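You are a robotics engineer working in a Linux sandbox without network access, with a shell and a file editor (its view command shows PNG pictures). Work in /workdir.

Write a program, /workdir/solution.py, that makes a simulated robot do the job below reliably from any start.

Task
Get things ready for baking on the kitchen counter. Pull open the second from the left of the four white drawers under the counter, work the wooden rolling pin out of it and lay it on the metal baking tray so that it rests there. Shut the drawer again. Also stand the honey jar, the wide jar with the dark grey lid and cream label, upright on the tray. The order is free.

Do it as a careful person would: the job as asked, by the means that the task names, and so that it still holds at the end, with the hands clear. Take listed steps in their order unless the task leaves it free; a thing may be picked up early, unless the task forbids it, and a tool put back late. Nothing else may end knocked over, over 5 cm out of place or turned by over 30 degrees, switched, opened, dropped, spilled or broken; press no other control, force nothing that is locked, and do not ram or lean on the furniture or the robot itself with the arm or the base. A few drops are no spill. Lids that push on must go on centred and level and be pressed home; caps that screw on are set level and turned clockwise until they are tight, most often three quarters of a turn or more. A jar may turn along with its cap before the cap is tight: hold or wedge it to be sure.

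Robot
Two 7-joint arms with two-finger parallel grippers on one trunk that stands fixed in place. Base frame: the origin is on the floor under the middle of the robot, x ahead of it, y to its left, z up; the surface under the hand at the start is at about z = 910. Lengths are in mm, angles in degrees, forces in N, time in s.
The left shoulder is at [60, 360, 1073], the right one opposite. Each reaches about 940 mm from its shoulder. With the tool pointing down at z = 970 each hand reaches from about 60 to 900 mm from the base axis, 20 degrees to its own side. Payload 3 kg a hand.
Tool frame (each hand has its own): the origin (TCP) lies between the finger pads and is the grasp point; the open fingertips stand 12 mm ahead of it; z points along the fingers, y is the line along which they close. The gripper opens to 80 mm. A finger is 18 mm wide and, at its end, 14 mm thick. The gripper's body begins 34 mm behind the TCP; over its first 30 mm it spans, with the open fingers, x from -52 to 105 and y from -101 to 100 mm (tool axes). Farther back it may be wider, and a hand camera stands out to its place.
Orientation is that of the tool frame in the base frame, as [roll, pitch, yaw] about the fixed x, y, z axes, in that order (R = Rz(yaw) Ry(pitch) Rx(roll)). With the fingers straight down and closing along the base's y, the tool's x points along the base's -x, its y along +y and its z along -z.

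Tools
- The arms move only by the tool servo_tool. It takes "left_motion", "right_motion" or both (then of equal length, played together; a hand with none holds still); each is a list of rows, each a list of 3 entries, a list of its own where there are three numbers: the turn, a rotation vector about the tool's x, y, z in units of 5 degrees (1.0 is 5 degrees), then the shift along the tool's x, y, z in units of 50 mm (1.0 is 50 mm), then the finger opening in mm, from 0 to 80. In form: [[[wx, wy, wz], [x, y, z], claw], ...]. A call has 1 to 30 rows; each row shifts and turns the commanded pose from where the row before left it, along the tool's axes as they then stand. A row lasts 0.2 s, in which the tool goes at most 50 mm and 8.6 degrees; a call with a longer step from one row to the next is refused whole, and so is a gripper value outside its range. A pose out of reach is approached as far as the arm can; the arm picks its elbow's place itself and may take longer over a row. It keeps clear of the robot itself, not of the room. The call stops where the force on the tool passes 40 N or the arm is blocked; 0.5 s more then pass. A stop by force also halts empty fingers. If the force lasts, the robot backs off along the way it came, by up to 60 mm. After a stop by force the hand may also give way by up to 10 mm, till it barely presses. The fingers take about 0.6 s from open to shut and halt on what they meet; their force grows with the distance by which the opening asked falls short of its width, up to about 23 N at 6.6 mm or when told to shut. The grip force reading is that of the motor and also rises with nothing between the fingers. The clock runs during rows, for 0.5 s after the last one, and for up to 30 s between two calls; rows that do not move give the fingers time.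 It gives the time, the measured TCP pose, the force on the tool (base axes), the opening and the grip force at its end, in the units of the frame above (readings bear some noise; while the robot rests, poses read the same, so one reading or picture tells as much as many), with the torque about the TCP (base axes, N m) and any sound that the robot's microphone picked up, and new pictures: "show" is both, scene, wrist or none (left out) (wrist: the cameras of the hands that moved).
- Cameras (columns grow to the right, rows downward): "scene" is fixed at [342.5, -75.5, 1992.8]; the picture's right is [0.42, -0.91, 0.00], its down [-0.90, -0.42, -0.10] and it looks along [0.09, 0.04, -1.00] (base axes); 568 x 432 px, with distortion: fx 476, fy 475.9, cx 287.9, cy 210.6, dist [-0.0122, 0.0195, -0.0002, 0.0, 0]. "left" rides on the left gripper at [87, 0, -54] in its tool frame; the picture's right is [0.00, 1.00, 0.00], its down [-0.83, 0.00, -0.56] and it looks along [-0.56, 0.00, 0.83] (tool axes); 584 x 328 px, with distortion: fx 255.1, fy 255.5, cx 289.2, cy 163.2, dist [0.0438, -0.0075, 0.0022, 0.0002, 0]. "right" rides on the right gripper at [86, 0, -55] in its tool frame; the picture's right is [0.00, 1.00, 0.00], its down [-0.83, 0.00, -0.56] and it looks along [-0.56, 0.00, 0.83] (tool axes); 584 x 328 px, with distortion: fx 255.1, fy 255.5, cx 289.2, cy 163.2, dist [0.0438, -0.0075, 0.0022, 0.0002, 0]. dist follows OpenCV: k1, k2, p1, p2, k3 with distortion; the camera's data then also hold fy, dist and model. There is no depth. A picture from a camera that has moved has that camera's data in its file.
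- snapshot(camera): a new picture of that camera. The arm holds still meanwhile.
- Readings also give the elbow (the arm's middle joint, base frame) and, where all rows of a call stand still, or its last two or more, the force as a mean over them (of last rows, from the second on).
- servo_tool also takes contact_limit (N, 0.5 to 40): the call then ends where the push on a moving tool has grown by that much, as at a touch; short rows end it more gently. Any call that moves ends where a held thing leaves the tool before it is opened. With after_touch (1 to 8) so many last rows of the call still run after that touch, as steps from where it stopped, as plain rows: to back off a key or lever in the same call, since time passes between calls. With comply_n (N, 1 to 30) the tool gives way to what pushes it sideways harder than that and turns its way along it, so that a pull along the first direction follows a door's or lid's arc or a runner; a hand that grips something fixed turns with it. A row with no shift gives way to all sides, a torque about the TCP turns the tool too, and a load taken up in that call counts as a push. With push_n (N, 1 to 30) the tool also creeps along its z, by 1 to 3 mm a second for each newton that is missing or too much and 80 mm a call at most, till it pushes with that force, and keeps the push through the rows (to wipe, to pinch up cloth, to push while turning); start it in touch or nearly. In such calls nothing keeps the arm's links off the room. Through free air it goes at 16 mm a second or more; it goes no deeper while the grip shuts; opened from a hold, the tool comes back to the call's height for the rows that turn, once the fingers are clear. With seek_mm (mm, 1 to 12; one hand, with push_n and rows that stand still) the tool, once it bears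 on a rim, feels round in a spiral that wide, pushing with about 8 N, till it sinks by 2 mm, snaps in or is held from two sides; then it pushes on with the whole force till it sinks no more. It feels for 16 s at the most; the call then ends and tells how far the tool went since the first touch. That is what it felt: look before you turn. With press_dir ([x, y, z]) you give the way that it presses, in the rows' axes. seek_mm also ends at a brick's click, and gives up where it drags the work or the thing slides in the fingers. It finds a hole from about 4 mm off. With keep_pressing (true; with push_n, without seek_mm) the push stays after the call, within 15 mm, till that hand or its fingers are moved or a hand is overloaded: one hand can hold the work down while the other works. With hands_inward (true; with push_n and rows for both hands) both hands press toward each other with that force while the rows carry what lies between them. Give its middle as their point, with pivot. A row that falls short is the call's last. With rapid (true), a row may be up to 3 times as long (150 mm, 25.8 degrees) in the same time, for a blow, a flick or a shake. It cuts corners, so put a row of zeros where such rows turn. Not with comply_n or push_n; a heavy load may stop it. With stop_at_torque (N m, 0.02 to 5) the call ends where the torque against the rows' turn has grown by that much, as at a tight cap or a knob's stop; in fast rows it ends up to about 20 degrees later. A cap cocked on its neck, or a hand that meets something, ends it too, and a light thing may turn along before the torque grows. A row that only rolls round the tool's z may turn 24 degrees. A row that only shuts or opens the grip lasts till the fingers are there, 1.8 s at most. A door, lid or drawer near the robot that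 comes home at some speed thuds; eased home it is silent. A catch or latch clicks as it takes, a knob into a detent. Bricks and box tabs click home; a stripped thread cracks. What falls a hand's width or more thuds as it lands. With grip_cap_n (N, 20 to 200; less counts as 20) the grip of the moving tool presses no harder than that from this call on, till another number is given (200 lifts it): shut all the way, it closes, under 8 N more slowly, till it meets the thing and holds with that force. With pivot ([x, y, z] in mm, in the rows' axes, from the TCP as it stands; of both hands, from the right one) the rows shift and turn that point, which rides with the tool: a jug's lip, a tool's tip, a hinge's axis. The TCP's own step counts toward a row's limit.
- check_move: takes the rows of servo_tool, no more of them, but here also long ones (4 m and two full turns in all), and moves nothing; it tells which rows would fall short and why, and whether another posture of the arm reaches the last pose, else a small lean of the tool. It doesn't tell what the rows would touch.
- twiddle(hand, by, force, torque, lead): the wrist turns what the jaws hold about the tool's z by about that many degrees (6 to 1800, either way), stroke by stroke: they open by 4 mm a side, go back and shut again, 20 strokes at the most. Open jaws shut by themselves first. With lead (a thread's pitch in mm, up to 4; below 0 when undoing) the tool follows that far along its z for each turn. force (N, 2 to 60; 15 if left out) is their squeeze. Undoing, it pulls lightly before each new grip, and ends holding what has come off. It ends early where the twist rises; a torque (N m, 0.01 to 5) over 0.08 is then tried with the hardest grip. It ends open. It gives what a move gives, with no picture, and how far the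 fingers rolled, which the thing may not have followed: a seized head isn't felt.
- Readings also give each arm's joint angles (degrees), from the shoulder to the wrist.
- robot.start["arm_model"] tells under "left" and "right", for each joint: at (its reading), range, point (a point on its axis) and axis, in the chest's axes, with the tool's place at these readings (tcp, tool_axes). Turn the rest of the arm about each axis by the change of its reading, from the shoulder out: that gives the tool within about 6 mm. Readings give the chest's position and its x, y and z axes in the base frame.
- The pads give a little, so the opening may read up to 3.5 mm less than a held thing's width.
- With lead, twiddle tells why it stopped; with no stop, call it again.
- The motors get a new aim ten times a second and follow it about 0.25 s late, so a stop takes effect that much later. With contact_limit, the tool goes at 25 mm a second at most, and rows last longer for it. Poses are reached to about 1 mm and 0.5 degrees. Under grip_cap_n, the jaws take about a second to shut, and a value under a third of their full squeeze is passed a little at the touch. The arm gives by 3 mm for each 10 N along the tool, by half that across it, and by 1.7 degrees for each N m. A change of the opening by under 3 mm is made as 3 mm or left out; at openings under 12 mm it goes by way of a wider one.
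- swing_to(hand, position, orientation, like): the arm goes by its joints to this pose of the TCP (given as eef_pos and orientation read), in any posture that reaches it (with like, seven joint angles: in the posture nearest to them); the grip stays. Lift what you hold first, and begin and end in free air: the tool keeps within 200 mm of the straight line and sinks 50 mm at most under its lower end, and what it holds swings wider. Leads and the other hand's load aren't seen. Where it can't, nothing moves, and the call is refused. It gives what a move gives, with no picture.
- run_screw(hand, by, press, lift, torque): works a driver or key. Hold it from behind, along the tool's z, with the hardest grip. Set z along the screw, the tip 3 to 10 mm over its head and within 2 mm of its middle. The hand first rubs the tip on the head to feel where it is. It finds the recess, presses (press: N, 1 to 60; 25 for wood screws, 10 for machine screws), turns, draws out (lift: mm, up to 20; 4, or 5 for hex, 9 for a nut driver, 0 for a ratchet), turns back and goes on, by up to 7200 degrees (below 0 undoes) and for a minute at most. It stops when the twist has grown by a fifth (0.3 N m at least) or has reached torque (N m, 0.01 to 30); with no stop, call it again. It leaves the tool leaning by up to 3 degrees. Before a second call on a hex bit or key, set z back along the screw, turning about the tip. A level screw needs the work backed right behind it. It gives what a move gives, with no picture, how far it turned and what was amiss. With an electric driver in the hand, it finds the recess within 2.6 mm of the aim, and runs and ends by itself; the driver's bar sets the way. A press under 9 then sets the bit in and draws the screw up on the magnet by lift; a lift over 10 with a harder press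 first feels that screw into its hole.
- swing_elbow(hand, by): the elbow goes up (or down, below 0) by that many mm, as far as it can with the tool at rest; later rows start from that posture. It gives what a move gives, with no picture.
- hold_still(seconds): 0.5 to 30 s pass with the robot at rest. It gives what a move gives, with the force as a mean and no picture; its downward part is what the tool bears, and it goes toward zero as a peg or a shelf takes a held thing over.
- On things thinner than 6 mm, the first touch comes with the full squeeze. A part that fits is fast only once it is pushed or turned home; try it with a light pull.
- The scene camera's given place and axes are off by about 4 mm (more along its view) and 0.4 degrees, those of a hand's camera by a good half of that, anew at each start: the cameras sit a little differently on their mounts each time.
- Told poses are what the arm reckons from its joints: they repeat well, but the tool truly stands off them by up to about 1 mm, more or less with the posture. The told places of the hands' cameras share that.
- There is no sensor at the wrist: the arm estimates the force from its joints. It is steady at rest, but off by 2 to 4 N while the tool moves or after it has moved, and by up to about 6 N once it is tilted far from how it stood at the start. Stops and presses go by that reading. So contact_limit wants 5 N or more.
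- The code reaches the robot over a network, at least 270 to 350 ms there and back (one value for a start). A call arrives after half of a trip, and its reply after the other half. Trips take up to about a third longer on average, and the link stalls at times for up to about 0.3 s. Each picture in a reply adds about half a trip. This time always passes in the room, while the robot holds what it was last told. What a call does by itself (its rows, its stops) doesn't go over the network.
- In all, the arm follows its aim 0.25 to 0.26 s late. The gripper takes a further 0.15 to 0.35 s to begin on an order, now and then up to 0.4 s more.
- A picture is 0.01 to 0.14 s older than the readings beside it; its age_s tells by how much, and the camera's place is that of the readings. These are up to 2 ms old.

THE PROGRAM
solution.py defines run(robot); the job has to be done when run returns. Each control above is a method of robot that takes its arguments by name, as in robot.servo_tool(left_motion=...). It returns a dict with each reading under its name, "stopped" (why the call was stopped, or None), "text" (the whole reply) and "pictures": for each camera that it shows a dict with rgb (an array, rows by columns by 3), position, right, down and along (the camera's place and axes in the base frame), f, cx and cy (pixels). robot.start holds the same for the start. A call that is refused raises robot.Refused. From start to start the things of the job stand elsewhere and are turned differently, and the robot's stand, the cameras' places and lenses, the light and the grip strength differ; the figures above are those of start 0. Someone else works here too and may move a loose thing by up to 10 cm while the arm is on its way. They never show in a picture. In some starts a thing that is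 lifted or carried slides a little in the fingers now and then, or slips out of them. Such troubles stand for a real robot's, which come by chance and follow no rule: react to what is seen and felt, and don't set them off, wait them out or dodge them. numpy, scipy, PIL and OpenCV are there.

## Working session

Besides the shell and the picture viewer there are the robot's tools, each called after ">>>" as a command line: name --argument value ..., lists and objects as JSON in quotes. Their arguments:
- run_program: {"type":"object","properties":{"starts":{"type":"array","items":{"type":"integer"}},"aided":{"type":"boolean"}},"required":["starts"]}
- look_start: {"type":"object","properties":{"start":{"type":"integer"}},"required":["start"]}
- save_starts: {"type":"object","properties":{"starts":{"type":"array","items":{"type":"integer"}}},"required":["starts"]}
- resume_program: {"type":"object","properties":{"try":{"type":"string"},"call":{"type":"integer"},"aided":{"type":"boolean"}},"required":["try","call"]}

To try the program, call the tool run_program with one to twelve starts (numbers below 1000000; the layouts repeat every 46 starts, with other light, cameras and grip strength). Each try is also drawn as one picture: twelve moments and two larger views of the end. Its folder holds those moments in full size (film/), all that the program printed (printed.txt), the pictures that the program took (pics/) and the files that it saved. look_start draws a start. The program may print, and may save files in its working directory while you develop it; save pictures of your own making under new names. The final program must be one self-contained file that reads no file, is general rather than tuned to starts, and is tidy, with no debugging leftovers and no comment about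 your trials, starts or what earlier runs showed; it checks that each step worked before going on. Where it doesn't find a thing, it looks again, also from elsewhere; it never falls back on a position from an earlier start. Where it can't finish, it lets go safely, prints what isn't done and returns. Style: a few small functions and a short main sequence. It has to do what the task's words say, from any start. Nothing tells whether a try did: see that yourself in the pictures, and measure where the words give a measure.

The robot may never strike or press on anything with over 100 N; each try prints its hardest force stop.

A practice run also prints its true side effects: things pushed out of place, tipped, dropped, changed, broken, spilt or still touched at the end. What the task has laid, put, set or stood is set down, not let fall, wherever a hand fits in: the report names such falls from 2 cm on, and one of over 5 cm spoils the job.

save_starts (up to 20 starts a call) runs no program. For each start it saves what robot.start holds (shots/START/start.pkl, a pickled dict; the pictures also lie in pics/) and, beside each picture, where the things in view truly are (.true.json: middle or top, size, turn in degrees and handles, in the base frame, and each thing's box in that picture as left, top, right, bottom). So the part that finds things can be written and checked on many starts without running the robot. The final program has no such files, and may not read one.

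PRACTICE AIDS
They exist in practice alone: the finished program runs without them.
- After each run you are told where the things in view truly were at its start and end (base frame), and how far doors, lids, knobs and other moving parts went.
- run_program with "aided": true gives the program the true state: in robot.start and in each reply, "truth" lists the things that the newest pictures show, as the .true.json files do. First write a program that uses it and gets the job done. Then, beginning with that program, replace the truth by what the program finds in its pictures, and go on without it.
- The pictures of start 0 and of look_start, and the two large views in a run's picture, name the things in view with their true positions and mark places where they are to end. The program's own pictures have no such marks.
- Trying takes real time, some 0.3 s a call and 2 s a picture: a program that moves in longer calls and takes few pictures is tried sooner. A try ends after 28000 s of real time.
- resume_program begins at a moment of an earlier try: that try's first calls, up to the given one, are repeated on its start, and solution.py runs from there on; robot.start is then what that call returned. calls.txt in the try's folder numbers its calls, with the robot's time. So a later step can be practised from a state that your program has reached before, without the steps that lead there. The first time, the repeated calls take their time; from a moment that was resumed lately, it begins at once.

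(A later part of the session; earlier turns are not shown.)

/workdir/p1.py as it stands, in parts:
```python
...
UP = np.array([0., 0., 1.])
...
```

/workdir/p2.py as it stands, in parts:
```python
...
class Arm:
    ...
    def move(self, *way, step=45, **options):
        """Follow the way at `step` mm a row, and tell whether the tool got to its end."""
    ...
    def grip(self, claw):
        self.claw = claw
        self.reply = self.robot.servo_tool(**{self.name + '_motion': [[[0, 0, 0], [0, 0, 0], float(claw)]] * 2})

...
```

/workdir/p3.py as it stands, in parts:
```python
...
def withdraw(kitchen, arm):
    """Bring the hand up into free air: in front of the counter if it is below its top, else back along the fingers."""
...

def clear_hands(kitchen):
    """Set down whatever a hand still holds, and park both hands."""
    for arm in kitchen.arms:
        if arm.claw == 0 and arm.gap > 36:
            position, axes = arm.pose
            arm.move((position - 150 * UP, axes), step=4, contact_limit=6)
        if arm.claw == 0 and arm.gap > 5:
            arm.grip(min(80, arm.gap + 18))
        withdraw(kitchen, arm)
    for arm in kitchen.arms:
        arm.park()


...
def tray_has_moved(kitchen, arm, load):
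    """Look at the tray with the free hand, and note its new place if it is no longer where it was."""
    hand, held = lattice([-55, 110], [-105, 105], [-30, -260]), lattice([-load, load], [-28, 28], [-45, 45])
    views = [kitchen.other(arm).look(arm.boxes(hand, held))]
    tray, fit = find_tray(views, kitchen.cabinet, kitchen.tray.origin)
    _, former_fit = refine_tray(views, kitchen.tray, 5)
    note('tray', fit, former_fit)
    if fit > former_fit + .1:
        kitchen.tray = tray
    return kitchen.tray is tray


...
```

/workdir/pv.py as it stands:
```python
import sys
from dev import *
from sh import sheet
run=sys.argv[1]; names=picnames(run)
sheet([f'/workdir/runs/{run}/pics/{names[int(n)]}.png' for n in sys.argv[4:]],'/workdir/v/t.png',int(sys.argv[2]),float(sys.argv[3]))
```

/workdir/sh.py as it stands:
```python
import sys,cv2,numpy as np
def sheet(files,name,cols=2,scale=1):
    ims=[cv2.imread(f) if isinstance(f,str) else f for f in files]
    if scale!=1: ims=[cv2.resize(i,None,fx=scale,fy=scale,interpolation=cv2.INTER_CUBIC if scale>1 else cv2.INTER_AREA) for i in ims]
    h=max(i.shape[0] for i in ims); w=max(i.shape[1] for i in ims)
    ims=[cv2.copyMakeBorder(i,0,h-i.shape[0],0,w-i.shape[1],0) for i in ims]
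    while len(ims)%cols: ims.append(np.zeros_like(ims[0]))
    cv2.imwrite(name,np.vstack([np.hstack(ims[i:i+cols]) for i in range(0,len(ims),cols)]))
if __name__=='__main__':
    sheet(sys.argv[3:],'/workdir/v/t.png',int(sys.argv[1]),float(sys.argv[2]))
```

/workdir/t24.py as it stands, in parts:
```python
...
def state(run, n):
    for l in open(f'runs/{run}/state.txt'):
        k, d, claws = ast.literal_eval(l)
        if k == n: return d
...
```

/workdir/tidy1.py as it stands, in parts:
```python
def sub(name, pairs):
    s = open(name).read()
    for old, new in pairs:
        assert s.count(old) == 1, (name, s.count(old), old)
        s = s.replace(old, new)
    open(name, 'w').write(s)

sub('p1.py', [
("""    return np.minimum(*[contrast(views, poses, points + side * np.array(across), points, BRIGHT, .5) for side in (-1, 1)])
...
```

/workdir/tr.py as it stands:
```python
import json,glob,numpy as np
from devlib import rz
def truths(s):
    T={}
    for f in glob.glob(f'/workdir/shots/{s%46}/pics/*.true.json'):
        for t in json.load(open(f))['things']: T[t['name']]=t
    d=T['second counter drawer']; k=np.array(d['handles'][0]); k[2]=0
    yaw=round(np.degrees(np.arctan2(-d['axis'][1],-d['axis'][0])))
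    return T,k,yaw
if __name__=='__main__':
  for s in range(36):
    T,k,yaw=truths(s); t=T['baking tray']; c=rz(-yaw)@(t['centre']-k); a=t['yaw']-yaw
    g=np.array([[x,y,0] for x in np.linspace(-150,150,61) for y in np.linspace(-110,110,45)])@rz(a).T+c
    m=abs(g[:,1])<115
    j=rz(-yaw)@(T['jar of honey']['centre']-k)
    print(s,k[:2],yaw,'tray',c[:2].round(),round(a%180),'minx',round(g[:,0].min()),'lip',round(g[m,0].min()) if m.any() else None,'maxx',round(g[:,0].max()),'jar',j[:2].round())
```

```bash
cd /workdir && python lg.py 030_start47 10 62
```

```text
10 swing L [park] 18 [330 521 1250] [-180 0 -160] F [1 -2 0] gap 80
11 L aim 23 [691 72 1255] [-180 1 -143] F [-1 0 -1] gap 80   row 14 (row 14: the arm is stretched; 29 mm and 1°)
12 snap L survey (drawer [748 271 731] 0) (tray [810 74 922] -49 0) (jar [916 318 962] 48 0)
13 L aim 24 [728 92 1280] [180 15 -150] F [2 -1 -2] gap 80
14 snap L survey
15 L aim 27 [693 16 1294] [180 23 -169] F [1 0 1] gap 80
16 snap L survey
  # tray 0.94
  # jar 0.85
  # cooker 0.44
17 R aim 31 [636 -289 1321] [180 14 -113] F [0 -1 0] gap 80
18 swing L [pick_jar] 37 [749 324 1230] [-180 -54 -3] F [0 0 -1] gap 80
19 snap L follow_jar
  # jar 0.99
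  # heading -2.81 -2.81 54.51 295.54
21 L pick_jar 41 [850 322 1052] [180 -55 -2] F [0 -2 0] gap 80
22 snap L follow_jar
  # jar 0.98
23 L pick_jar 46 [912 318 1004] [-180 -54 -3] F [1 0 -1] gap 80
24 L [g pick_jar] 48 [912 319 1004] [-180 -54 -3] F [0 1 -1] gap 68
25 L pick_jar 51 [841 321 1045] [-180 -54 -3] F [1 1 -4] gap 68
  # heading -20.49 -20.49 54.51 223.96
27 L put_jar 53 [872 198 1046] [-180 -55 -10] F [1 1 0] gap 58 stopped in row 8 (L hand): the held thing L the tool
stand_jar: the L arm was stopped short
28 L clear_hands 56 [872 197 1028] [-180 -55 -11] F [0 1 -2] gap 0 stopped in row 7 (L hand): touch
29 L withdraw 58 [799 211 1080] [180 -55 -10] F [0 -1 -2] gap 0
30 L withdraw 59 [747 221 1200] [-180 -55 -10] F [1 1 -2] gap 0
31 swing R [park] 62 [330 -520 1250] [-180 0 160] F [1 -1 1] gap 80
32 swing L [park] 66 [330 520 1250] [180 0 -160] F [0 -1 -2] gap 0
33 L aim 71 [690 73 1255] [180 0 -143] F [1 -2 0] gap 0   row 14 (row 14: the arm is stretched; 29 mm and 1°)
34 snap L survey (jar [861 236 962] 39 0)
35 L aim 73 [728 92 1281] [180 15 -149] F [1 -1 -2] gap 0
36 snap L survey
37 L aim 75 [694 16 1294] [180 23 -169] F [3 -1 -1] gap 0
38 snap L survey
  # tray 0.92
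  # jar 0.87
  # cooker 0.45
39 R aim 79 [636 -290 1320] [-180 14 -114] F [-1 -1 0] gap 80
40 swing L [pick_jar] 86 [704 259 1240] [-180 -51 -9] F [1 1 -1] gap 0
41 snap L follow_jar
  # jar 0.99
  # heading -8.8 -8.8 50.83 322.65
43 L pick_jar 89 [799 245 1057] [180 -51 -9] F [0 -1 0] gap 79
44 snap L follow_jar
  # jar 0.95
45 L pick_jar 94 [856 237 1003] [180 -51 -9] F [1 -1 -2] gap 79
46 L [g pick_jar] 95 [856 237 1004] [180 -51 -9] F [0 3 -2] gap 67
47 L pick_jar 98 [788 247 1045] [-180 -51 -9] F [1 -1 -6] gap 67
  # heading -20.57 -20.57 50.83 226.73
49 L put_jar 102 [907 41 1047] [180 -51 -20] F [0 2 -7] gap 67
50 snap R tray_has_moved (jar [912 39 1005] 25 0)
  # tray 0.51 0.34
  # heading -21.79 -21.79 50.83 227.74
52 L put_jar 104 [898 26 1047] [-180 -51 -22] F [1 0 -4] gap 67
53 snap R tray_has_moved (jar [902 23 1004] 24 0)
  # tray 0.47 0.47
54 L set_down 111 [898 26 1008] [-180 -51 -22] F [0 1 -2] gap 67 stopped in row 23 (L hand): touch
55 L [g put_jar] 112 [898 26 1008] [-180 -51 -22] F [0 0 -1] gap 80
56 L put_jar 114 [847 46 1057] [-180 -51 -22] F [1 0 -1] gap 80
57 snap L follow_jar (jar [902 23 966] 24 0)
  # jar 0.79
58 L withdraw 118 [782 70 1115] [179 -51 -21] F [-2 2 0] gap 80
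59 L withdraw 119 [710 101 1199] [180 -51 -22] F [0 2 -2] gap 80
60 swing R [park] 122 [331 -520 1250] [-180 0 160] F [0 -1 0] gap 80
61 swing L [park] 127 [330 519 1250] [180 0 -160] F [1 0 -1] gap 80
  # knob R 30.0
```

```bash
cd /workdir && python pv.py 030_start47 2 1.6 50 53 && grep -h "# tray .* .*[0-9] [0-9-]" runs/02[4-6]_*/log.txt runs/030_*/log.txt | awk 'NF==4{print $3,$4}' | sort -n | awk '{printf "%s/%s ", $1,$2}'; echo; cat dev.py | head -60
```

```text
import pickle, glob, numpy as np, cv2
from tr import truths
NOTES=[]
def note(*a): NOTES.append(tuple(round(float(x),2) if not isinstance(x,str) else x for x in a))
exec(open('/workdir/p1.py').read())
def fingers(cam,gap):
    # tool pose from camera
    Rt=np.array([[0,1,0],[-.83,0,-.56],[-.56,0,.83]]); Rc=np.array([cam['right'],cam['down'],cam['along']])
    R=Rc.T@Rt; p=np.array(cam['position'])-R@[87,0,-54]
    return [p+(np.r_[lattice([-13,13],[gap/2-2,gap/2+17],[15,-8]),lattice([-14,14],[gap/2,gap/2+28],[-34])]*[1,s,1])@R.T for s in (-1,1)]
def load(f,gap=80):
    r=pickle.load(open(f,'rb')); n,c=list(r['pictures'].items())[0]
    v=View(c,fingers(c,gap) if n!='scene' else ()); v.truth={t['name']:t for t in r.get('truth',[])}; return v
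def snaps(run,*ids,gap=80): return [load(glob.glob(f'{run}/snap{i:02d}*')[0],gap) for i in ids]
RUNS=sorted(glob.glob('/workdir/runs/008_start*'),key=lambda r:int(r.split('start')[1]))
def sid(run): return int(run.split('start')[1])
def truecab(run):
    T,k,yaw=truths(sid(run)); return Frame(k[0],k[1],yaw),T
def draw(v,pts,col=(0,255,0),im=None):
    if im is None:
        im=cv2.resize(v.camera['rgb'][...,::-1],None,fx=2,fy=2); im[np.isnan(v.layers[...,0])]//=2
    for a,b in zip(*v.pixels(np.asarray(pts,float).reshape(-1,3))): cv2.circle(im,(int(a),int(b)),2,col,-1)
    return im
np.set_printoptions(precision=1,suppress=True,linewidth=160)
import json, re, os
def pic(run, name, gap=80):
    f=f'/workdir/runs/{run}/pics/{name}'
    c=json.load(open(f+'.json')); c['rgb']=cv2.imread(f+'.png')[...,::-1].copy()
    return View(c, fingers(c,gap) if 'scene' not in name else ())
def picnames(run):
    """my call number -> framework picture name"""
    names=sorted(os.path.basename(f)[:-4] for f in glob.glob(f'/workdir/runs/{run}/pics/*.png') if not os.path.basename(f).startswith('000'))
    calls=[int(l.split()[0]) for l in open(f'/workdir/runs/{run}/log.txt') if re.match(r'\d+ snap',l)]
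    return dict(zip(calls,names))
def call(run,n,gap=80): return pic(run,picnames(run)[n],gap)
```

View /workdir/v/t.png

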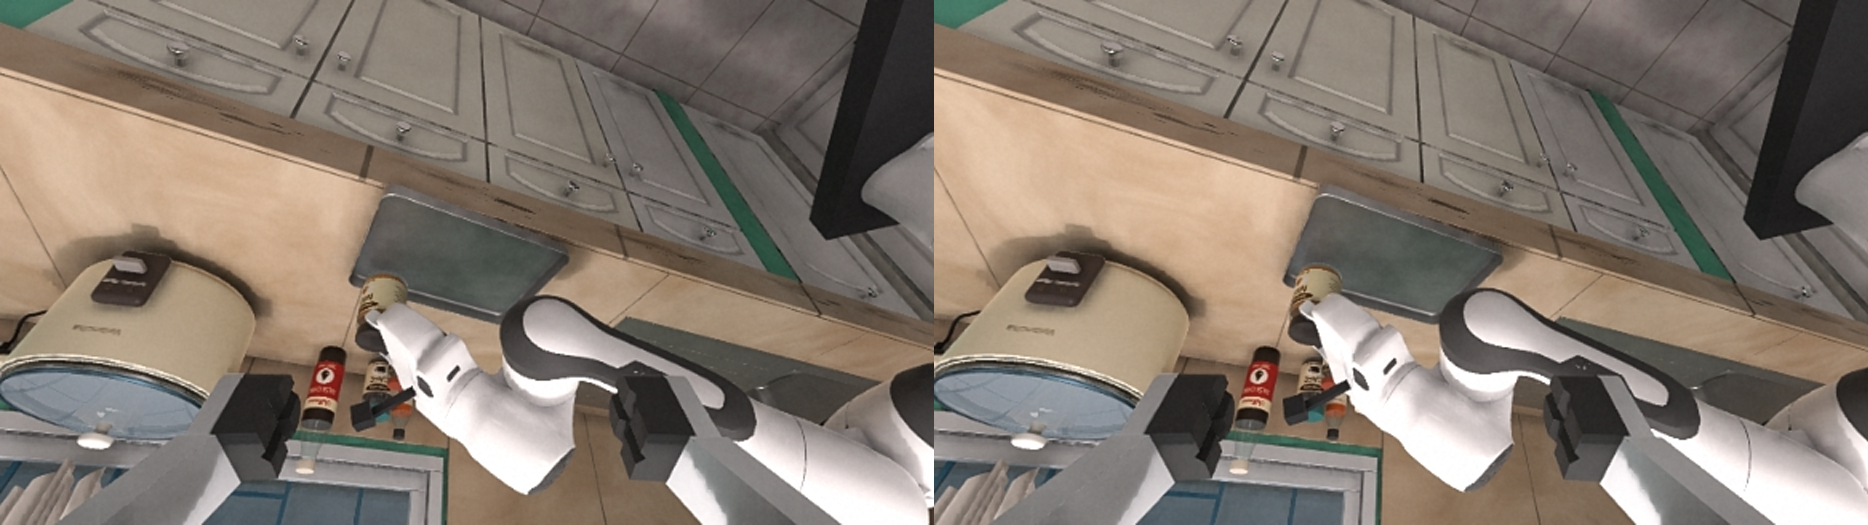

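```bash
cd /workdir && cat > t29.py <<'E'
from dev import *
import ast, sys
from multiprocessing import Pool
def one(run):
    out=[]
    L=open(f'runs/{run}/log.txt').read().split('\n')
    try: S={s[0]:s for s in map(ast.literal_eval,open(f'runs/{run}/state.txt'))}
    except Exception: return out
    truth=None
    for i,l in enumerate(L):
        m=re.search(r"\('baking tray', (\[.*?\]), (-?[\d.]+)",l)
        if m: truth=(*ast.literal_eval(m.group(1))[:2],float(m.group(2)))
        if ' snap ' in l and 'tray_has_moved' in l:
            n=int(l.split()[0]); f=L[i+1].split()
            out.append((run,n,float(f[2]),float(f[3]),S[n][1]['tray'],truth))
    return out
runs=[os.path.basename(r) for r in sorted(glob.glob('runs/02[3-6]_*')+glob.glob('runs/030_*')) if os.path.exists(r+'/state.txt')]
rows=sum(map(one,runs),[])
pickle.dump(rows,open('watch.pkl','wb'))
print(len(rows))
for r in rows:
    err=np.linalg.norm(np.array(r[4][:2])-r[5][:2])
    if r[2]-r[3]>.05 or r[2]<.55 or err>7: print(r[0],r[1],r[2],r[3],'held err',round(err,1))
print(np.percentile([r[2] for r in rows],[0,5,25,50,75]))
for run in runs:
    ts={m for m in re.findall(r"\('baking tray', (\[.*?\])",open(f'runs/{run}/log.txt').read())}
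    P=np.array([ast.literal_eval(t) for t in ts])
    if len(P) and np.ptp(P[:,:2],axis=0).max()>4: print('tray moved',run,np.ptp(P,axis=0))
E
python t29.py
```

```text
71
025_start1 28 0.54 0.53 held err 3.0
025_start1 111 0.31 0.32 held err 2.6
025_start10 24 0.4 0.4 held err 4.0
025_start10 106 0.36 0.36 held err 4.0
025_start12 60 0.54 0.53 held err 5.7
025_start12 143 0.29 0.28 held err 6.0
025_start13 126 0.32 0.32 held err 2.4
025_start18 139 0.43 0.44 held err 3.0
025_start2 24 0.41 0.42 held err 2.1
025_start2 105 0.25 0.25 held err 2.4
025_start24 117 0.43 0.43 held err 2.4
025_start25 117 0.36 0.37 held err 3.5
025_start3 109 0.4 0.41 held err 1.8
025_start5 59 0.45 0.46 held err 3.0
025_start5 169 0.28 0.29 held err 3.0
025_start9 24 0.48 0.49 held err 2.8
025_start9 99 0.24 0.26 held err 2.9
026_start46 79 0.25 0.26 held err 1.4
026_start50 93 0.32 0.32 held err 1.7
026_start52 90 0.31 0.32 held err 4.7
026_start53 28 0.53 0.52 held err 4.7
026_start53 81 0.29 0.29 held err 4.7
026_start57 77 0.24 0.28 held err 4.8
026_start60 25 0.44 0.44 held err 3.7
026_start60 86 0.25 0.24 held err 3.7
026_start61 85 0.31 0.31 held err 0.5
026_start62 148 0.3 0.31 held err 3.9
026_start65 79 0.39 0.4 held err 0.7
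026_start66 69 0.4 0.4 held err 3.6
026_start67 87 0.29 0.3 held err 4.0
030_start47 50 0.51 0.34 held err 0.9
030_start47 53 0.47 0.47 held err 19.0
030_start47 106 0.31 0.3 held err 19.0
030_start48 24 0.39 0.38 held err 2.4
030_start48 75 0.27 0.27 held err 2.4
030_start49 77 0.45 0.45 held err 1.4
030_start51 40 0.49 0.5 held err 7.3
030_start51 91 0.27 0.26 held err 7.3
030_start54 75 0.33 0.33 held err 5.1
030_start55 24 0.49 0.5 held err 4.5
030_start55 68 0.29 0.29 held err 4.5
030_start56 24 0.39 0.4 held err 2.3
030_start56 76 0.37 0.38 held err 2.3
030_start58 75 0.33 0.34 held err 5.6
030_start59 77 0.33 0.34 held err 4.8
030_start63 44 0.54 0.55 held err 1.6
030_start63 105 0.32 0.32 held err 1.6
030_start64 86 0.36 0.37 held err 1.6
030_start68 77 0.34 0.34 held err 4.0
[0.2 0.2 0.3 0.4 0.6]
```

```bash
cd /workdir && cat > tidy2.py <<'E'
exec(open('tidy1.py').read().split("sub('p1.py'")[0])
sub('p3.py', [
('''    """Look at the tray with the free hand, and note its new place if it is no longer where it was."""
''', '''    """Look at the tray with the free hand, and take its new place if that is more than a slanted view can err by."""
'''),
("""    if fit > former_fit + .1:
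""", """    if fit > former_fit + .1 and np.linalg.norm(tray.origin - kitchen.tray.origin) > 25:
"""),
('''def clear_hands(kitchen):
    """Set down whatever a hand still holds, and park both hands."""
    for arm in kitchen.arms:
        if arm.claw == 0 and arm.gap > 36:
            position, axes = arm.pose
            arm.move((position - 150 * UP, axes), step=4, contact_limit=6)
        if arm.claw == 0 and arm.gap > 5:
            arm.grip(min(80, arm.gap + 18))
        withdraw(kitchen, arm)
''', '''def let_go(arm):
    """Let the shut fingers settle, set down the jar or the pin if they still hold one, and open them."""
    arm.grip(0)
    if arm.gap > 36:
        position, axes = arm.pose
        arm.move((position - 150 * UP, axes), step=4, contact_limit=6)
    if arm.gap > 5:
        arm.grip(min(80, arm.gap + 18))


def clear_hands(kitchen):
    for arm in kitchen.arms:
        if arm.claw == 0 and arm.gap > 5:
            let_go(arm)
        withdraw(kitchen, arm)
'''),
])
E
python tidy2.py && cat p1.py p2.py p3.py shim.py > solution.py && python -c "import solution" && awk 'length>120' p1.py p2.py p3.py
```

```text
(no output)
```

>>> run_program --starts '[69,70,71,72,73,74,75,76,77,78,79,80]' --aided true

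```text
start 69: the program ran to its end; ended at 274 s after 120 calls; force stops 0; side effects: none; picture: runs/031_start69/film.png
truly, at the start (base frame, mm): second counter drawer middle [771.0, 112.0, 731.0], slid to 0.0 (shut 0.0, open 370.0); baking tray middle [700.0, -64.0, 922.0], turned 121.0 degrees; jar of honey middle [963.0, -169.0, 962.0], turned -11.0 degrees; rice cooker lever middle [783.0, -512.0, 974.0], slid to -0.0 (shut 0.0, open 16.0); rice cooker lid middle [940.0, -490.0, 1135.0], turned -90.0 degrees; rice cooker pot middle [940.0, -490.0, 1033.0], turned -90.0 degrees
truly, at the end (base frame, mm): second counter drawer middle [771.0, 112.0, 731.0], slid to 0.0 (shut 0.0, open 370.0); rolling pin middle [661.0, -85.0, 946.0], turned 31.0 degrees; baking tray middle [700.0, -64.0, 922.0], turned 121.0 degrees; jar of honey middle [797.0, -118.0, 966.0], turned -4.0 degrees
truly, parts that move: second counter drawer slides from 0 (shut) to 370 (open) mm: 0 at the start, 0 to 358.9 on the way, 0 at the end; rice cooker lever slides from 0 (shut) to 16 (open) mm: -0 at the start, -0 to -0 on the way, -0 at the end; third counter drawer slides from 0 (shut) to 370 (open) mm: 0 at the start, 0 to 0 on the way, 0 at the end; first counter drawer slides from 0 (shut) to 370 (open) mm: 0 at the start, 0 to 0 on the way, 0 at the end; second counter door turns from 0 (shut) to 100 (open) degrees: 0 at the start, 0 to 0 on the way, 0 at the end
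Done.

start 70: the program ran to its end; ended at 264 s after 115 calls; force stops 0; side effects: none; picture: runs/031_start70/film.png
truly, at the start (base frame, mm): second counter drawer middle [721.0, 162.0, 731.0], slid to 0.0 (shut 0.0, open 370.0); baking tray middle [660.0, 73.0, 922.0], turned -101.0 degrees; jar of honey middle [907.0, -133.0, 962.0], turned -61.0 degrees; rice cooker lever middle [733.0, -462.0, 974.0], slid to -0.0 (shut 0.0, open 16.0); rice cooker lid middle [890.0, -440.0, 1135.0], turned -90.0 degrees; rice cooker pot middle [890.0, -440.0, 1033.0], turned -90.0 degrees; rice cooker middle [884.0, -441.0, 1005.0], turned -82.0 degrees; cumin jar middle [930.0, -30.0, 955.0], turned -75.0 degrees
truly, at the end (base frame, mm): second counter drawer middle [721.0, 162.0, 731.0], slid to 0.1 (shut 0.0, open 370.0); rolling pin middle [620.0, 94.0, 946.0], turned 169.0 degrees; baking tray middle [660.0, 73.0, 922.0], turned -101.0 degrees; jar of honey middle [697.0, -28.0, 966.0], turned -49.0 degrees
truly, parts that move: second counter drawer slides from 0 (shut) to 370 (open) mm: 0 at the start, 0 to 360.4 on the way, 0.1 at the end; rice cooker lever slides from 0 (shut) to 16 (open) mm: -0 at the start, -0 to -0 on the way, -0 at the end; third counter drawer slides from 0 (shut) to 370 (open) mm: 0 at the start, 0 to 0 on the way, 0 at the end; first counter drawer slides from 0 (shut) to 370 (open) mm: 0 at the start, 0 to 0 on the way, 0 at the end; second counter door turns from 0 (shut) to 100 (open) degrees: 0 at the start, 0 to 0 on the way, 0 at the end
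Done.

start 71: the program ran to its end; ended at 296 s after 124 calls; force stops 0; side effects: none; picture: runs/031_start71/film.png
truly, at the start (base frame, mm): second counter drawer middle [671.0, 163.0, 731.0], slid to 0.0 (shut 0.0, open 370.0); baking tray middle [665.0, -84.0, 922.0], turned -93.0 degrees; jar of honey middle [846.0, -152.0, 962.0], turned -130.0 degrees; rice cooker lid middle [840.0, -440.0, 1135.0], turned -90.0 degrees; rice cooker lever middle [683.0, -462.0, 974.0], slid to -0.0 (shut 0.0, open 16.0); rice cooker pot middle [840.0, -440.0, 1033.0], turned -90.0 degrees; bottle of soy sauce middle [960.0, -160.0, 1027.0], turned -75.0 degrees; cumin jar middle [880.0, -30.0, 955.0], turned -75.0 degrees; rice cooker middle [834.0, -441.0, 1005.0], turned -82.0 degrees
truly, at the end (base frame, mm): second counter drawer middle [671.0, 163.0, 731.0], slid to 0.1 (shut 0.0, open 370.0); rolling pin middle [622.0, -74.0, 946.0], turned -3.0 degrees; baking tray middle [665.0, -84.0, 922.0], turned -93.0 degrees; jar of honey middle [717.0, -179.0, 966.0], turned -121.0 degrees
truly, parts that move: second counter drawer slides from 0 (shut) to 370 (open) mm: 0 at the start, 0 to 322.7 on the way, 0.1 at the end; rice cooker lever slides from 0 (shut) to 16 (open) mm: -0 at the start, -0 to -0 on the way, -0 at the end; first counter drawer slides from 0 (shut) to 370 (open) mm: 0 at the start, 0 to 0 on the way, 0 at the end; third counter drawer slides from 0 (shut) to 370 (open) mm: 0 at the start, 0 to 0 on the way, 0 at the end; second counter door turns from 0 (shut) to 100 (open) degrees: 0 at the start, 0 to 0 on the way, 0 at the end
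Done.

start 72: the program ran to its end; ended at 250 s after 112 calls; force stops 0; side effects: none; picture: runs/031_start72/film.png
truly, at the start (base frame, mm): second counter drawer middle [671.0, 13.0, 731.0], slid to 0.0 (shut 0.0, open 370.0); baking tray middle [634.0, -102.0, 922.0], turned 155.0 degrees; jar of honey middle [870.0, -298.0, 962.0], turned 171.0 degrees
truly, at the end (base frame, mm): second counter drawer middle [671.0, 13.0, 731.0], slid to 0.0 (shut 0.0, open 370.0); rolling pin middle [608.0, -138.0, 946.0], turned 65.0 degrees; baking tray middle [634.0, -102.0, 922.0], turned 155.0 degrees; jar of honey middle [741.0, -90.0, 966.0], turned -172.0 degrees
truly, parts that move: second counter drawer slides from 0 (shut) to 370 (open) mm: 0 at the start, 0 to 312.8 on the way, 0 at the end; rice cooker lever slides from 0 (shut) to 16 (open) mm: -0 at the start, -0 to -0 on the way, -0 at the end; third counter drawer slides from 0 (shut) to 370 (open) mm: 0 at the start, 0 to 0 on the way, 0 at the end; first counter drawer slides from 0 (shut) to 370 (open) mm: 0 at the start, 0 to 0 on the way, 0 at the end; second counter door turns from 0 (shut) to 100 (open) degrees: 0 at the start, 0 to 0 on the way, 0 at the end
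Done.

start 73: the program ran to its end; ended at 259 s after 114 calls; force stops 0; side effects: none; picture: runs/031_start73/film.png
truly, at the start (base frame, mm): second counter drawer middle [771.0, 113.0, 731.0], slid to 0.0 (shut 0.0, open 370.0); baking tray middle [698.0, -69.0, 922.0], turned 172.0 degrees; jar of honey middle [922.0, -165.0, 962.0], turned 104.0 degrees; rice cooker lever middle [783.0, -512.0, 974.0], slid to -0.0 (shut 0.0, open 16.0); rice cooker lid middle [940.0, -490.0, 1135.0], turned -90.0 degrees
truly, at the end (base frame, mm): second counter drawer middle [771.0, 113.0, 731.0], slid to -0.0 (shut 0.0, open 370.0); rolling pin middle [699.0, -22.0, 946.0], turned -99.0 degrees; baking tray middle [698.0, -69.0, 922.0], turned 172.0 degrees; jar of honey middle [790.0, -134.0, 966.0], turned 109.0 degrees
truly, parts that move: second counter drawer slides from 0 (shut) to 370 (open) mm: 0 at the start, 0 to 352 on the way, -0 at the end; rice cooker lever slides from 0 (shut) to 16 (open) mm: -0 at the start, -0 to -0 on the way, -0 at the end; third counter drawer slides from 0 (shut) to 370 (open) mm: 0 at the start, 0 to 0 on the way, 0 at the end; first counter drawer slides from 0 (shut) to 370 (open) mm: 0 at the start, 0 to 0 on the way, 0 at the end; second counter door turns from 0 (shut) to 100 (open) degrees: 0 at the start, 0 to 0 on the way, 0 at the end
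Done.

start 74: the program ran to its end; ended at 312 s after 139 calls; force stops 0; side effects: none; picture: runs/031_start74/film.png
truly, at the start (base frame, mm): second counter drawer middle [721.0, 212.0, 731.0], slid to 0.0 (shut 0.0, open 370.0); baking tray middle [690.0, 106.0, 922.0], turned 113.0 degrees; jar of honey middle [900.0, -156.0, 962.0], turned -119.0 degrees; rice cooker lever middle [733.0, -412.0, 974.0], slid to -0.0 (shut 0.0, open 16.0)
truly, at the end (base frame, mm): second counter drawer middle [721.0, 212.0, 731.0], slid to 0.0 (shut 0.0, open 370.0); rolling pin middle [650.0, 94.0, 946.0], turned 22.0 degrees; baking tray middle [690.0, 106.0, 922.0], turned 113.0 degrees; jar of honey middle [777.0, 40.0, 966.0], turned -51.0 degrees
truly, parts that move: second counter drawer slides from 0 (shut) to 370 (open) mm: 0 at the start, 0 to 354.8 on the way, 0 at the end; rice cooker lever slides from 0 (shut) to 16 (open) mm: -0 at the start, -0 to -0 on the way, -0 at the end; third counter drawer slides from 0 (shut) to 370 (open) mm: 0 at the start, 0 to 0 on the way, 0 at the end; first counter drawer slides from 0 (shut) to 370 (open) mm: 0 at the start, 0 to 0 on the way, 0 at the end; second counter door turns from 0 (shut) to 100 (open) degrees: 0 at the start, 0 to 0 on the way, 0 at the end
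stand_jar: the right arm was stopped short
Done.

start 75: the program ran to its end; ended at 335 s after 143 calls; force stops 0; side effects: none; picture: runs/031_start75/film.png
truly, at the start (base frame, mm): second counter drawer middle [721.0, -38.0, 731.0], slid to 0.0 (shut 0.0, open 370.0); baking tray middle [693.0, -199.0, 922.0], turned -23.0 degrees; jar of honey middle [930.0, -310.0, 962.0], turned -75.0 degrees; jug of lemonade middle [993.0, 90.0, 995.0], turned 110.0 degrees
truly, at the end (base frame, mm): second counter drawer middle [721.0, -38.0, 731.0], slid to 0.2 (shut 0.0, open 370.0); rolling pin middle [699.0, -155.0, 946.0], turned -113.0 degrees; baking tray middle [693.0, -199.0, 922.0], turned -23.0 degrees; jar of honey middle [755.0, -285.0, 966.0], turned -75.0 degrees
truly, parts that move: second counter drawer slides from 0 (shut) to 370 (open) mm: 0 at the start, 0 to 357.7 on the way, 0.2 at the end; rice cooker lever slides from 0 (shut) to 16 (open) mm: -0 at the start, -0 to -0 on the way, -0 at the end; third counter drawer slides from 0 (shut) to 370 (open) mm: 0 at the start, 0 to 0 on the way, 0 at the end; first counter drawer slides from 0 (shut) to 370 (open) mm: 0 at the start, 0 to 0 on the way, 0 at the end; second counter door turns from 0 (shut) to 100 (open) degrees: 0 at the start, 0 to 0 on the way, 0 at the end
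lay_pin: the pin did not come out of the drawer
Done.

start 76: the program ran to its end; ended at 240 s after 108 calls; force stops 0; side effects: none; picture: runs/031_start76/film.png
truly, at the start (base frame, mm): second counter drawer middle [721.0, 212.0, 731.0], slid to 0.0 (shut 0.0, open 370.0); baking tray middle [693.0, 107.0, 922.0], turned 166.0 degrees; jar of honey middle [826.0, -103.0, 962.0], turned -133.0 degrees
truly, at the end (base frame, mm): second counter drawer middle [721.0, 212.0, 731.0], slid to -0.0 (shut 0.0, open 370.0); rolling pin middle [693.0, 153.0, 946.0], turned -104.0 degrees; baking tray middle [693.0, 107.0, 922.0], turned 166.0 degrees; jar of honey middle [769.0, 33.0, 966.0], turned -122.0 degrees
truly, parts that move: second counter drawer slides from 0 (shut) to 370 (open) mm: 0 at the start, 0 to 358.3 on the way, -0 at the end; rice cooker lever slides from 0 (shut) to 16 (open) mm: -0 at the start, -0 to -0 on the way, -0 at the end; first counter drawer slides from 0 (shut) to 370 (open) mm: 0 at the start, 0 to 0 on the way, 0 at the end; third counter drawer slides from 0 (shut) to 370 (open) mm: 0 at the start, 0 to 0 on the way, 0 at the end; second counter door turns from 0 (shut) to 100 (open) degrees: 0 at the start, 0 to 0 on the way, 0 at the end
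Done.

start 77: the program ran to its end; ended at 256 s after 112 calls; force stops 0; side effects: none; picture: runs/031_start77/film.png
truly, at the start (base frame, mm): second counter drawer middle [771.0, 113.0, 731.0], slid to 0.0 (shut 0.0, open 370.0); baking tray middle [763.0, 24.0, 922.0], turned -171.0 degrees; jar of honey middle [964.0, -242.0, 962.0], turned 87.0 degrees; rice cooker lever middle [783.0, -512.0, 974.0], slid to -0.0 (shut 0.0, open 16.0); rice cooker lid middle [940.0, -490.0, 1135.0], turned -90.0 degrees; rice cooker pot middle [940.0, -490.0, 1033.0], turned -90.0 degrees; rice cooker middle [934.0, -491.0, 1005.0], turned -82.0 degrees
truly, at the end (base frame, mm): second counter drawer middle [771.0, 113.0, 731.0], slid to 0.0 (shut 0.0, open 370.0); rolling pin middle [752.0, 69.0, 946.0], turned -81.0 degrees; baking tray middle [763.0, 24.0, 922.0], turned -171.0 degrees; jar of honey middle [868.0, -11.0, 966.0], turned 143.0 degrees
truly, parts that move: second counter drawer slides from 0 (shut) to 370 (open) mm: 0 at the start, 0 to 354.2 on the way, 0 at the end; rice cooker lever slides from 0 (shut) to 16 (open) mm: -0 at the start, -0 to -0 on the way, -0 at the end; third counter drawer slides from 0 (shut) to 370 (open) mm: 0 at the start, 0 to 0 on the way, 0 at the end; fourth counter drawer slides from 0 (shut) to 370 (open) mm: 0 at the start, 0 to 0 on the way, 0 at the end; first counter drawer slides from 0 (shut) to 370 (open) mm: 0 at the start, 0 to 0 on the way, 0 at the end; second counter door turns from 0 (shut) to 100 (open) degrees: 0 at the start, 0 to 0 on the way, 0 at the end
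Done.

start 78: the program ran to its end; ended at 334 s after 148 calls; force stops 0; side effects: none; picture: runs/031_start78/film.png
truly, at the start (base frame, mm): second counter drawer middle [721.0, 212.0, 731.0], slid to 0.0 (shut 0.0, open 370.0); baking tray middle [669.0, -3.0, 922.0], turned -177.0 degrees; jar of honey middle [875.0, -107.0, 962.0], turned 8.0 degrees; rice cooker lever middle [733.0, -412.0, 974.0], slid to -0.0 (shut 0.0, open 16.0)
truly, at the end (base frame, mm): second counter drawer middle [721.0, 212.0, 731.0], slid to 0.2 (shut 0.0, open 370.0); rolling pin middle [658.0, 38.0, 946.0], turned 91.0 degrees; baking tray middle [669.0, -3.0, 922.0], turned -177.0 degrees; jar of honey middle [758.0, -56.0, 966.0], turned 15.0 degrees
truly, parts that move: second counter drawer slides from 0 (shut) to 370 (open) mm: 0 at the start, 0 to 361.1 on the way, 0.2 at the end; rice cooker lever slides from 0 (shut) to 16 (open) mm: -0 at the start, -0 to -0 on the way, -0 at the end; third counter drawer slides from 0 (shut) to 370 (open) mm: 0 at the start, 0 to 0 on the way, 0 at the end; fourth counter drawer slides from 0 (shut) to 370 (open) mm: 0 at the start, 0 to 0 on the way, 0 at the end; first counter drawer slides from 0 (shut) to 370 (open) mm: 0 at the start, 0 to 0 on the way, 0 at the end; second counter door turns from 0 (shut) to 100 (open) degrees: 0 at the start, 0 to 0 on the way, 0 at the end
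stand_jar: the right arm was stopped short
Done.

start 79: the program ran to its end; ended at 271 s after 117 calls; force stops 0; side effects: none; picture: runs/031_start79/film.png
truly, at the start (base frame, mm): second counter drawer middle [660.0, -359.0, 731.0], slid to 0.0 (shut 0.0, open 370.0); baking tray middle [521.0, -380.0, 922.0], turned 140.0 degrees; jar of honey middle [567.0, -686.0, 962.0], turned 147.0 degrees; cumin jar middle [672.0, -643.0, 955.0], turned -120.0 degrees; bottle of soy sauce middle [637.0, -792.0, 1027.0], turned -120.0 degrees; rice cooker lid middle [354.0, -905.0, 1135.0], turned -135.0 degrees; rice cooker lever middle [227.0, -810.0, 974.0], slid to -0.0 (shut 0.0, open 16.0); bottle of vanilla essence middle [743.0, -601.0, 965.0], turned -120.0 degrees; jar of instant coffee middle [714.0, -714.0, 972.0], turned -120.0 degrees; rice cooker pot middle [354.0, -905.0, 1033.0], turned -135.0 degrees
truly, at the end (base frame, mm): second counter drawer middle [660.0, -359.0, 731.0], slid to -0.0 (shut 0.0, open 370.0); rolling pin middle [546.0, -342.0, 946.0], turned -130.0 degrees; baking tray middle [523.0, -383.0, 922.0], turned 139.0 degrees; jar of honey middle [554.0, -479.0, 966.0], turned 166.0 degrees; rice cooker lid middle [354.0, -905.0, 1135.0], turned -135.0 degrees; rice cooker lever middle [227.0, -810.0, 974.0], slid to -0.0 (shut 0.0, open 16.0)
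truly, parts that move: second counter drawer slides from 0 (shut) to 370 (open) mm: 0 at the start, 0 to 356.2 on the way, -0 at the end; rice cooker lever slides from 0 (shut) to 16 (open) mm: -0 at the start, -0 to -0 on the way, -0 at the end; third counter drawer slides from 0 (shut) to 370 (open) mm: 0 at the start, 0 to 0 on the way, 0 at the end; first counter drawer slides from 0 (shut) to 370 (open) mm: 0 at the start, 0 to 0 on the way, 0 at the end; second counter door turns from 0 (shut) to 100 (open) degrees: 0 at the start, 0 to 0 on the way, 0 at the end
Done.

start 80: the program ran to its end; ended at 338 s after 148 calls; force stops 0; side effects: none; picture: runs/031_start80/film.png
truly, at the start (base frame, mm): second counter drawer middle [721.0, 162.0, 731.0], slid to 0.0 (shut 0.0, open 370.0); baking tray middle [730.0, 73.0, 922.0], turned -176.0 degrees; jar of honey middle [914.0, -159.0, 962.0], turned 65.0 degrees; rice cooker lever middle [733.0, -462.0, 974.0], slid to -0.0 (shut 0.0, open 16.0); rice cooker lid middle [890.0, -440.0, 1135.0], turned -90.0 degrees; cumin jar middle [930.0, -30.0, 955.0], turned -75.0 degrees; rice cooker pot middle [890.0, -440.0, 1033.0], turned -90.0 degrees
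truly, at the end (base frame, mm): second counter drawer middle [721.0, 162.0, 731.0], slid to 0.3 (shut 0.0, open 370.0); rolling pin middle [719.0, 116.0, 946.0], turned -86.0 degrees; baking tray middle [730.0, 73.0, 922.0], turned -176.0 degrees; jar of honey middle [823.0, 28.0, 966.0], turned 91.0 degrees
truly, parts that move: second counter drawer slides from 0 (shut) to 370 (open) mm: 0 at the start, 0 to 358.6 on the way, 0.3 at the end; rice cooker lever slides from 0 (shut) to 16 (open) mm: -0 at the start, -0 to -0 on the way, -0 at the end; third counter drawer slides from 0 (shut) to 370 (open) mm: 0 at the start, 0 to 0 on the way, 0 at the end; first counter drawer slides from 0 (shut) to 370 (open) mm: 0 at the start, 0 to 0 on the way, 0 at the end; second counter door turns from 0 (shut) to 100 (open) degrees: 0 at the start, 0 to 0 on the way, 0 at the end
lay_pin: the right arm was stopped short
Done.
```

```bash
cd /workdir && for s in 74 78 75 80; do echo "== $s"; python lg.py 031_start$s | grep -B3 -A3 -E "^(stand_jar|lay_pin):" | cut -c1-170; python lg.py 031_start$s | grep -A8 -E "^(stand_jar|lay_pin):" | grep -m1 "snap" | cut -c1-170; done; echo "== 79"; python lg.py 031_start79 | grep -B4 "tray \[" | cut -c1-170 | tail -22
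```

```text
== 74
20 R pick_jar 43 [899 -153 1003] [180 -55 -42] F [-2 3 4] gap 80
21 R [g pick_jar] 45 [899 -153 1003] [-180 -55 -43] F [-2 3 4] gap 68
22 R pick_jar 47 [897 -152 1046] [-180 -55 -42] F [-2 2 3] gap 17 stopped in row 5 (R hand): the held thing L the tool
stand_jar: the R arm was stopped short
23 R [g let_go] 48 [897 -152 1046] [-180 -55 -42] F [-3 3 3] gap 0
24 R withdraw 50 [842 -103 1098] [-180 -55 -42] F [-2 2 4] gap 0
25 R withdraw 52 [725 -141 1200] [-180 -55 -42] F [-4 2 5] gap 0
29 snap L survey (jar [902 -156 962] -120 0)
== 78
20 R pick_jar 45 [871 -104 1003] [180 -53 14] F [0 1 -2] gap 80
21 R [g pick_jar] 47 [871 -104 1003] [180 -53 14] F [0 0 2] gap 68
22 R pick_jar 49 [859 -105 1046] [-180 -53 14] F [1 0 0] gap 28 stopped in row 6 (R hand): the held thing L the tool
stand_jar: the R arm was stopped short
23 R [g let_go] 50 [859 -105 1046] [-180 -53 14] F [0 0 1] gap 0
24 R withdraw 52 [789 -122 1098] [-180 -53 14] F [1 1 -1] gap 0
25 R withdraw 54 [725 -142 1200] [-180 -53 14] F [-1 2 1] gap 0
29 snap L survey (jar [865 -101 962] 12 0)
== 75
71 L [g take_pin] 158 [397 -43 727] [-177 8 -179] F [0 2 1] gap 45
72 L take_pin 159 [396 -35 727] [-180 8 180] F [1 1 0] gap 45
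73 L draw_pin_out 161 [396 -36 762] [-180 7 180] F [1 0 0] gap 34 stopped in row 8 (L hand): the held thing L the tool
lay_pin: the pin did not come out of the drawer
74 L [g let_go] 162 [396 -36 762] [-180 7 180] F [0 0 0] gap 0
75 L withdraw 164 [396 -35 807] [-180 7 180] F [1 0 0] gap 0
76 L withdraw 167 [396 -36 1140] [-180 0 180] F [0 0 0] gap 0
80 snap R survey (pin [395 -37 724] -91 [697 751])
== 80
83 R draw_pin_out 184 [324 159 839] [180 -2 -180] F [1 -1 -3] gap 45
84 R draw_pin_out 187 [322 160 992] [-180 8 180] F [-2 -1 -4] gap 45
85 R lay_pin 192 [681 123 993] [180 8 -176] F [0 0 -1] gap 0 stopped in row 19 (R hand): the held thing L the tool
lay_pin: the R arm was stopped short
86 R withdraw 193 [668 122 1082] [180 8 -176] F [0 0 -1] gap 0
87 R withdraw 195 [609 75 1200] [180 8 -176] F [-1 0 -1] gap 0
88 swing R [park] 198 [330 -520 1250] [180 0 160] F [2 -1 -1] gap 0
91 snap L survey (drawer [362 162 731] 358) (pin [658 126 949] -121 [902 996])
== 79
1 R locate_cabinet 2 [290 -300 1130] [-180 8 180] F [-2 1 1] gap 80
2 L locate_cabinet 6 [290 300 1130] [-180 8 180] F [0 1 0] gap 80
3 snap R locate_cabinet (drawer [660 -359 731] 0) (tray [521 -380 922] 140 0) (jar [567 -686 962] 147 0)
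--
67 R take_pin 150 [412 -111 726] [180 8 135] F [-1 -1 -4] gap 45
68 R [g take_pin] 152 [412 -111 728] [180 8 135] F [-2 -2 -1] gap 60
69 R take_pin 153 [412 -112 764] [-180 8 135] F [-3 0 0] gap 60
70 R see_pin_in_drawer 156 [385 -84 1000] [180 -10 135] F [-1 0 0] gap 66
71 snap R see_pin_in_drawer (drawer [408 -108 731] 356) (pin [447 -120 724] -135 [693 755]) (tray [523 -383 922] 139 0) (jar [554 -479 966] 166 0)
```

```bash
cd /workdir && python lg.py 031_start79 22 71 | cut -c1-150; grep "^(6[0-9]," runs/031_start79/state.txt | head -1
```

```text
22 snap R follow_jar (drawer [660 -359 731] 0) (tray [521 -380 922] 140 0) (jar [567 -686 962] 147 0)
  # jar 0.99
23 R pick_jar 47 [568 -686 1004] [-180 -38 -33] F [-1 -1 0] gap 80
24 R [g pick_jar] 49 [568 -686 1004] [180 -38 -32] F [-1 0 -1] gap 68
25 R pick_jar 52 [508 -649 1046] [-180 -38 -33] F [2 0 -3] gap 68
  # heading -13.35 -13.35 38.0 185.43
27 R put_jar 56 [553 -477 1045] [-180 -38 -14] F [0 0 -4] gap 68
28 snap L tray_has_moved (jar [552 -477 1004] 166 0)
  # tray 0.55 0.55
29 R set_down 62 [554 -477 1008] [180 -38 -13] F [-2 0 -3] gap 68 stopped in row 21 (R hand): touch
30 R [g put_jar] 63 [554 -478 1008] [180 -38 -13] F [-2 0 0] gap 80
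31 R put_jar 65 [511 -466 1068] [-180 -38 -13] F [-1 -2 1] gap 80
32 snap R follow_jar (jar [554 -477 966] 166 0)
  # jar 0.87
33 R withdraw 68 [457 -454 1139] [-180 -38 -13] F [0 -1 0] gap 80
34 R withdraw 69 [457 -453 1201] [-180 -38 -13] F [0 0 1] gap 80
35 swing R [park] 74 [330 -520 1250] [180 0 160] F [-2 -1 1] gap 80
36 swing L [park] 77 [330 520 1250] [-180 0 -160] F [0 1 -1] gap 80
  # knob L -30.0
38 L slide_by_knob 83 [421 -154 798] [144 43 108] F [1 1 2] gap 56
39 snap L slide_by_knob
  # front 3.24 -1.26 0.0 2.11
40 L slide_by_knob 90 [516 -216 760] [132 47 96] F [1 0 1] gap 56
41 L [g slide_by_knob] 92 [516 -216 760] [132 47 96] F [1 0 2] gap 25
42 L slide_by_knob 96 [401 -101 762] [142 36 111] F [-1 -3 1] gap 25
43 L [g slide_by_knob] 98 [401 -100 761] [142 36 111] F [0 -1 2] gap 56
44 L slide_by_knob 99 [381 -113 798] [150 31 117] F [1 -1 1] gap 56
45 L slide_by_knob 102 [397 -97 1140] [180 0 135] F [0 0 0] gap 56
46 swing L [park] 105 [331 520 1250] [-180 0 -160] F [1 0 -2] gap 56
  # edge L 0.0
48 L slide_by_edge 112 [448 -146 846] [180 0 135] F [0 0 -1] gap 0
49 L slide_by_edge 115 [449 -149 814] [180 0 135] F [-1 0 0] gap 0
50 L slide_by_edge 119 [300 1 815] [-180 0 135] F [1 -1 -1] gap 0
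51 L slide_by_edge 121 [314 -13 930] [-180 0 135] F [0 0 -2] gap 0
52 snap L slide_by_edge (drawer [409 -108 731] 355) (pin [453 -154 724] -116 [695 753])
  # opening 356.88 0.95
53 L withdraw 124 [314 -13 1020] [-180 0 135] F [0 0 0] gap 0
54 L withdraw 126 [316 -13 1200] [-180 0 135] F [0 0 0] gap 0
55 swing L [park] 128 [330 520 1250] [-180 0 -160] F [1 0 0] gap 0
56 check L pin_plan mm and 0°; no clear posture reaches the last pose from here; it does with the tool turned by [-19 -23 0]° about the base axes)
58 L aim 133 [558 62 1324] [180 17 84] F [0 0 0] gap 0
  # pin plan R 0.0
60 R see_pin_in_drawer 137 [386 -85 998] [-180 -10 135] F [-1 0 0] gap 66
61 snap R see_pin_in_drawer
62 R see_pin_in_drawer 139 [386 -85 890] [180 0 135] F [0 -1 -1] gap 66
63 snap R see_pin_in_drawer
  # pin 262.5 0.0 724.0 18.75 0.0 0.83
64 R take_pin 143 [427 -136 758] [-176 8 154] F [-2 0 0] gap 66
65 R take_pin 145 [427 -139 726] [-176 8 154] F [0 -1 0] gap 66
66 R [g take_pin] 147 [427 -139 726] [-176 8 154] F [0 -2 0] gap 45
67 R take_pin 150 [412 -111 726] [180 8 135] F [-1 -1 -4] gap 45
68 R [g take_pin] 152 [412 -111 728] [180 8 135] F [-2 -2 -1] gap 60
69 R take_pin 153 [412 -112 764] [-180 8 135] F [-3 0 0] gap 60
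70 R see_pin_in_drawer 156 [385 -84 1000] [180 -10 135] F [-1 0 0] gap 66
71 snap R see_pin_in_drawer (drawer [408 -108 731] 356) (pin [447 -120 724] -135 [693 755]) (tray [523 -383 922] 139 0) (jar [554 -479 966] 166 0)
(60, {'cabinet': [516.2460775273546, -215.87245178025972, -45.12], 'tray': [520.9740027872181, -376.9457688336497, -40.44], 'jar': [557.4629859296177, -479.0528198787418], 'pin': None, 'cooker': [360.4931245253601, -886.8748935277981], 'opening': 354.9760364635237, 'pin_taken': False, 'failures': 0}, [66.0, 0.0])
```

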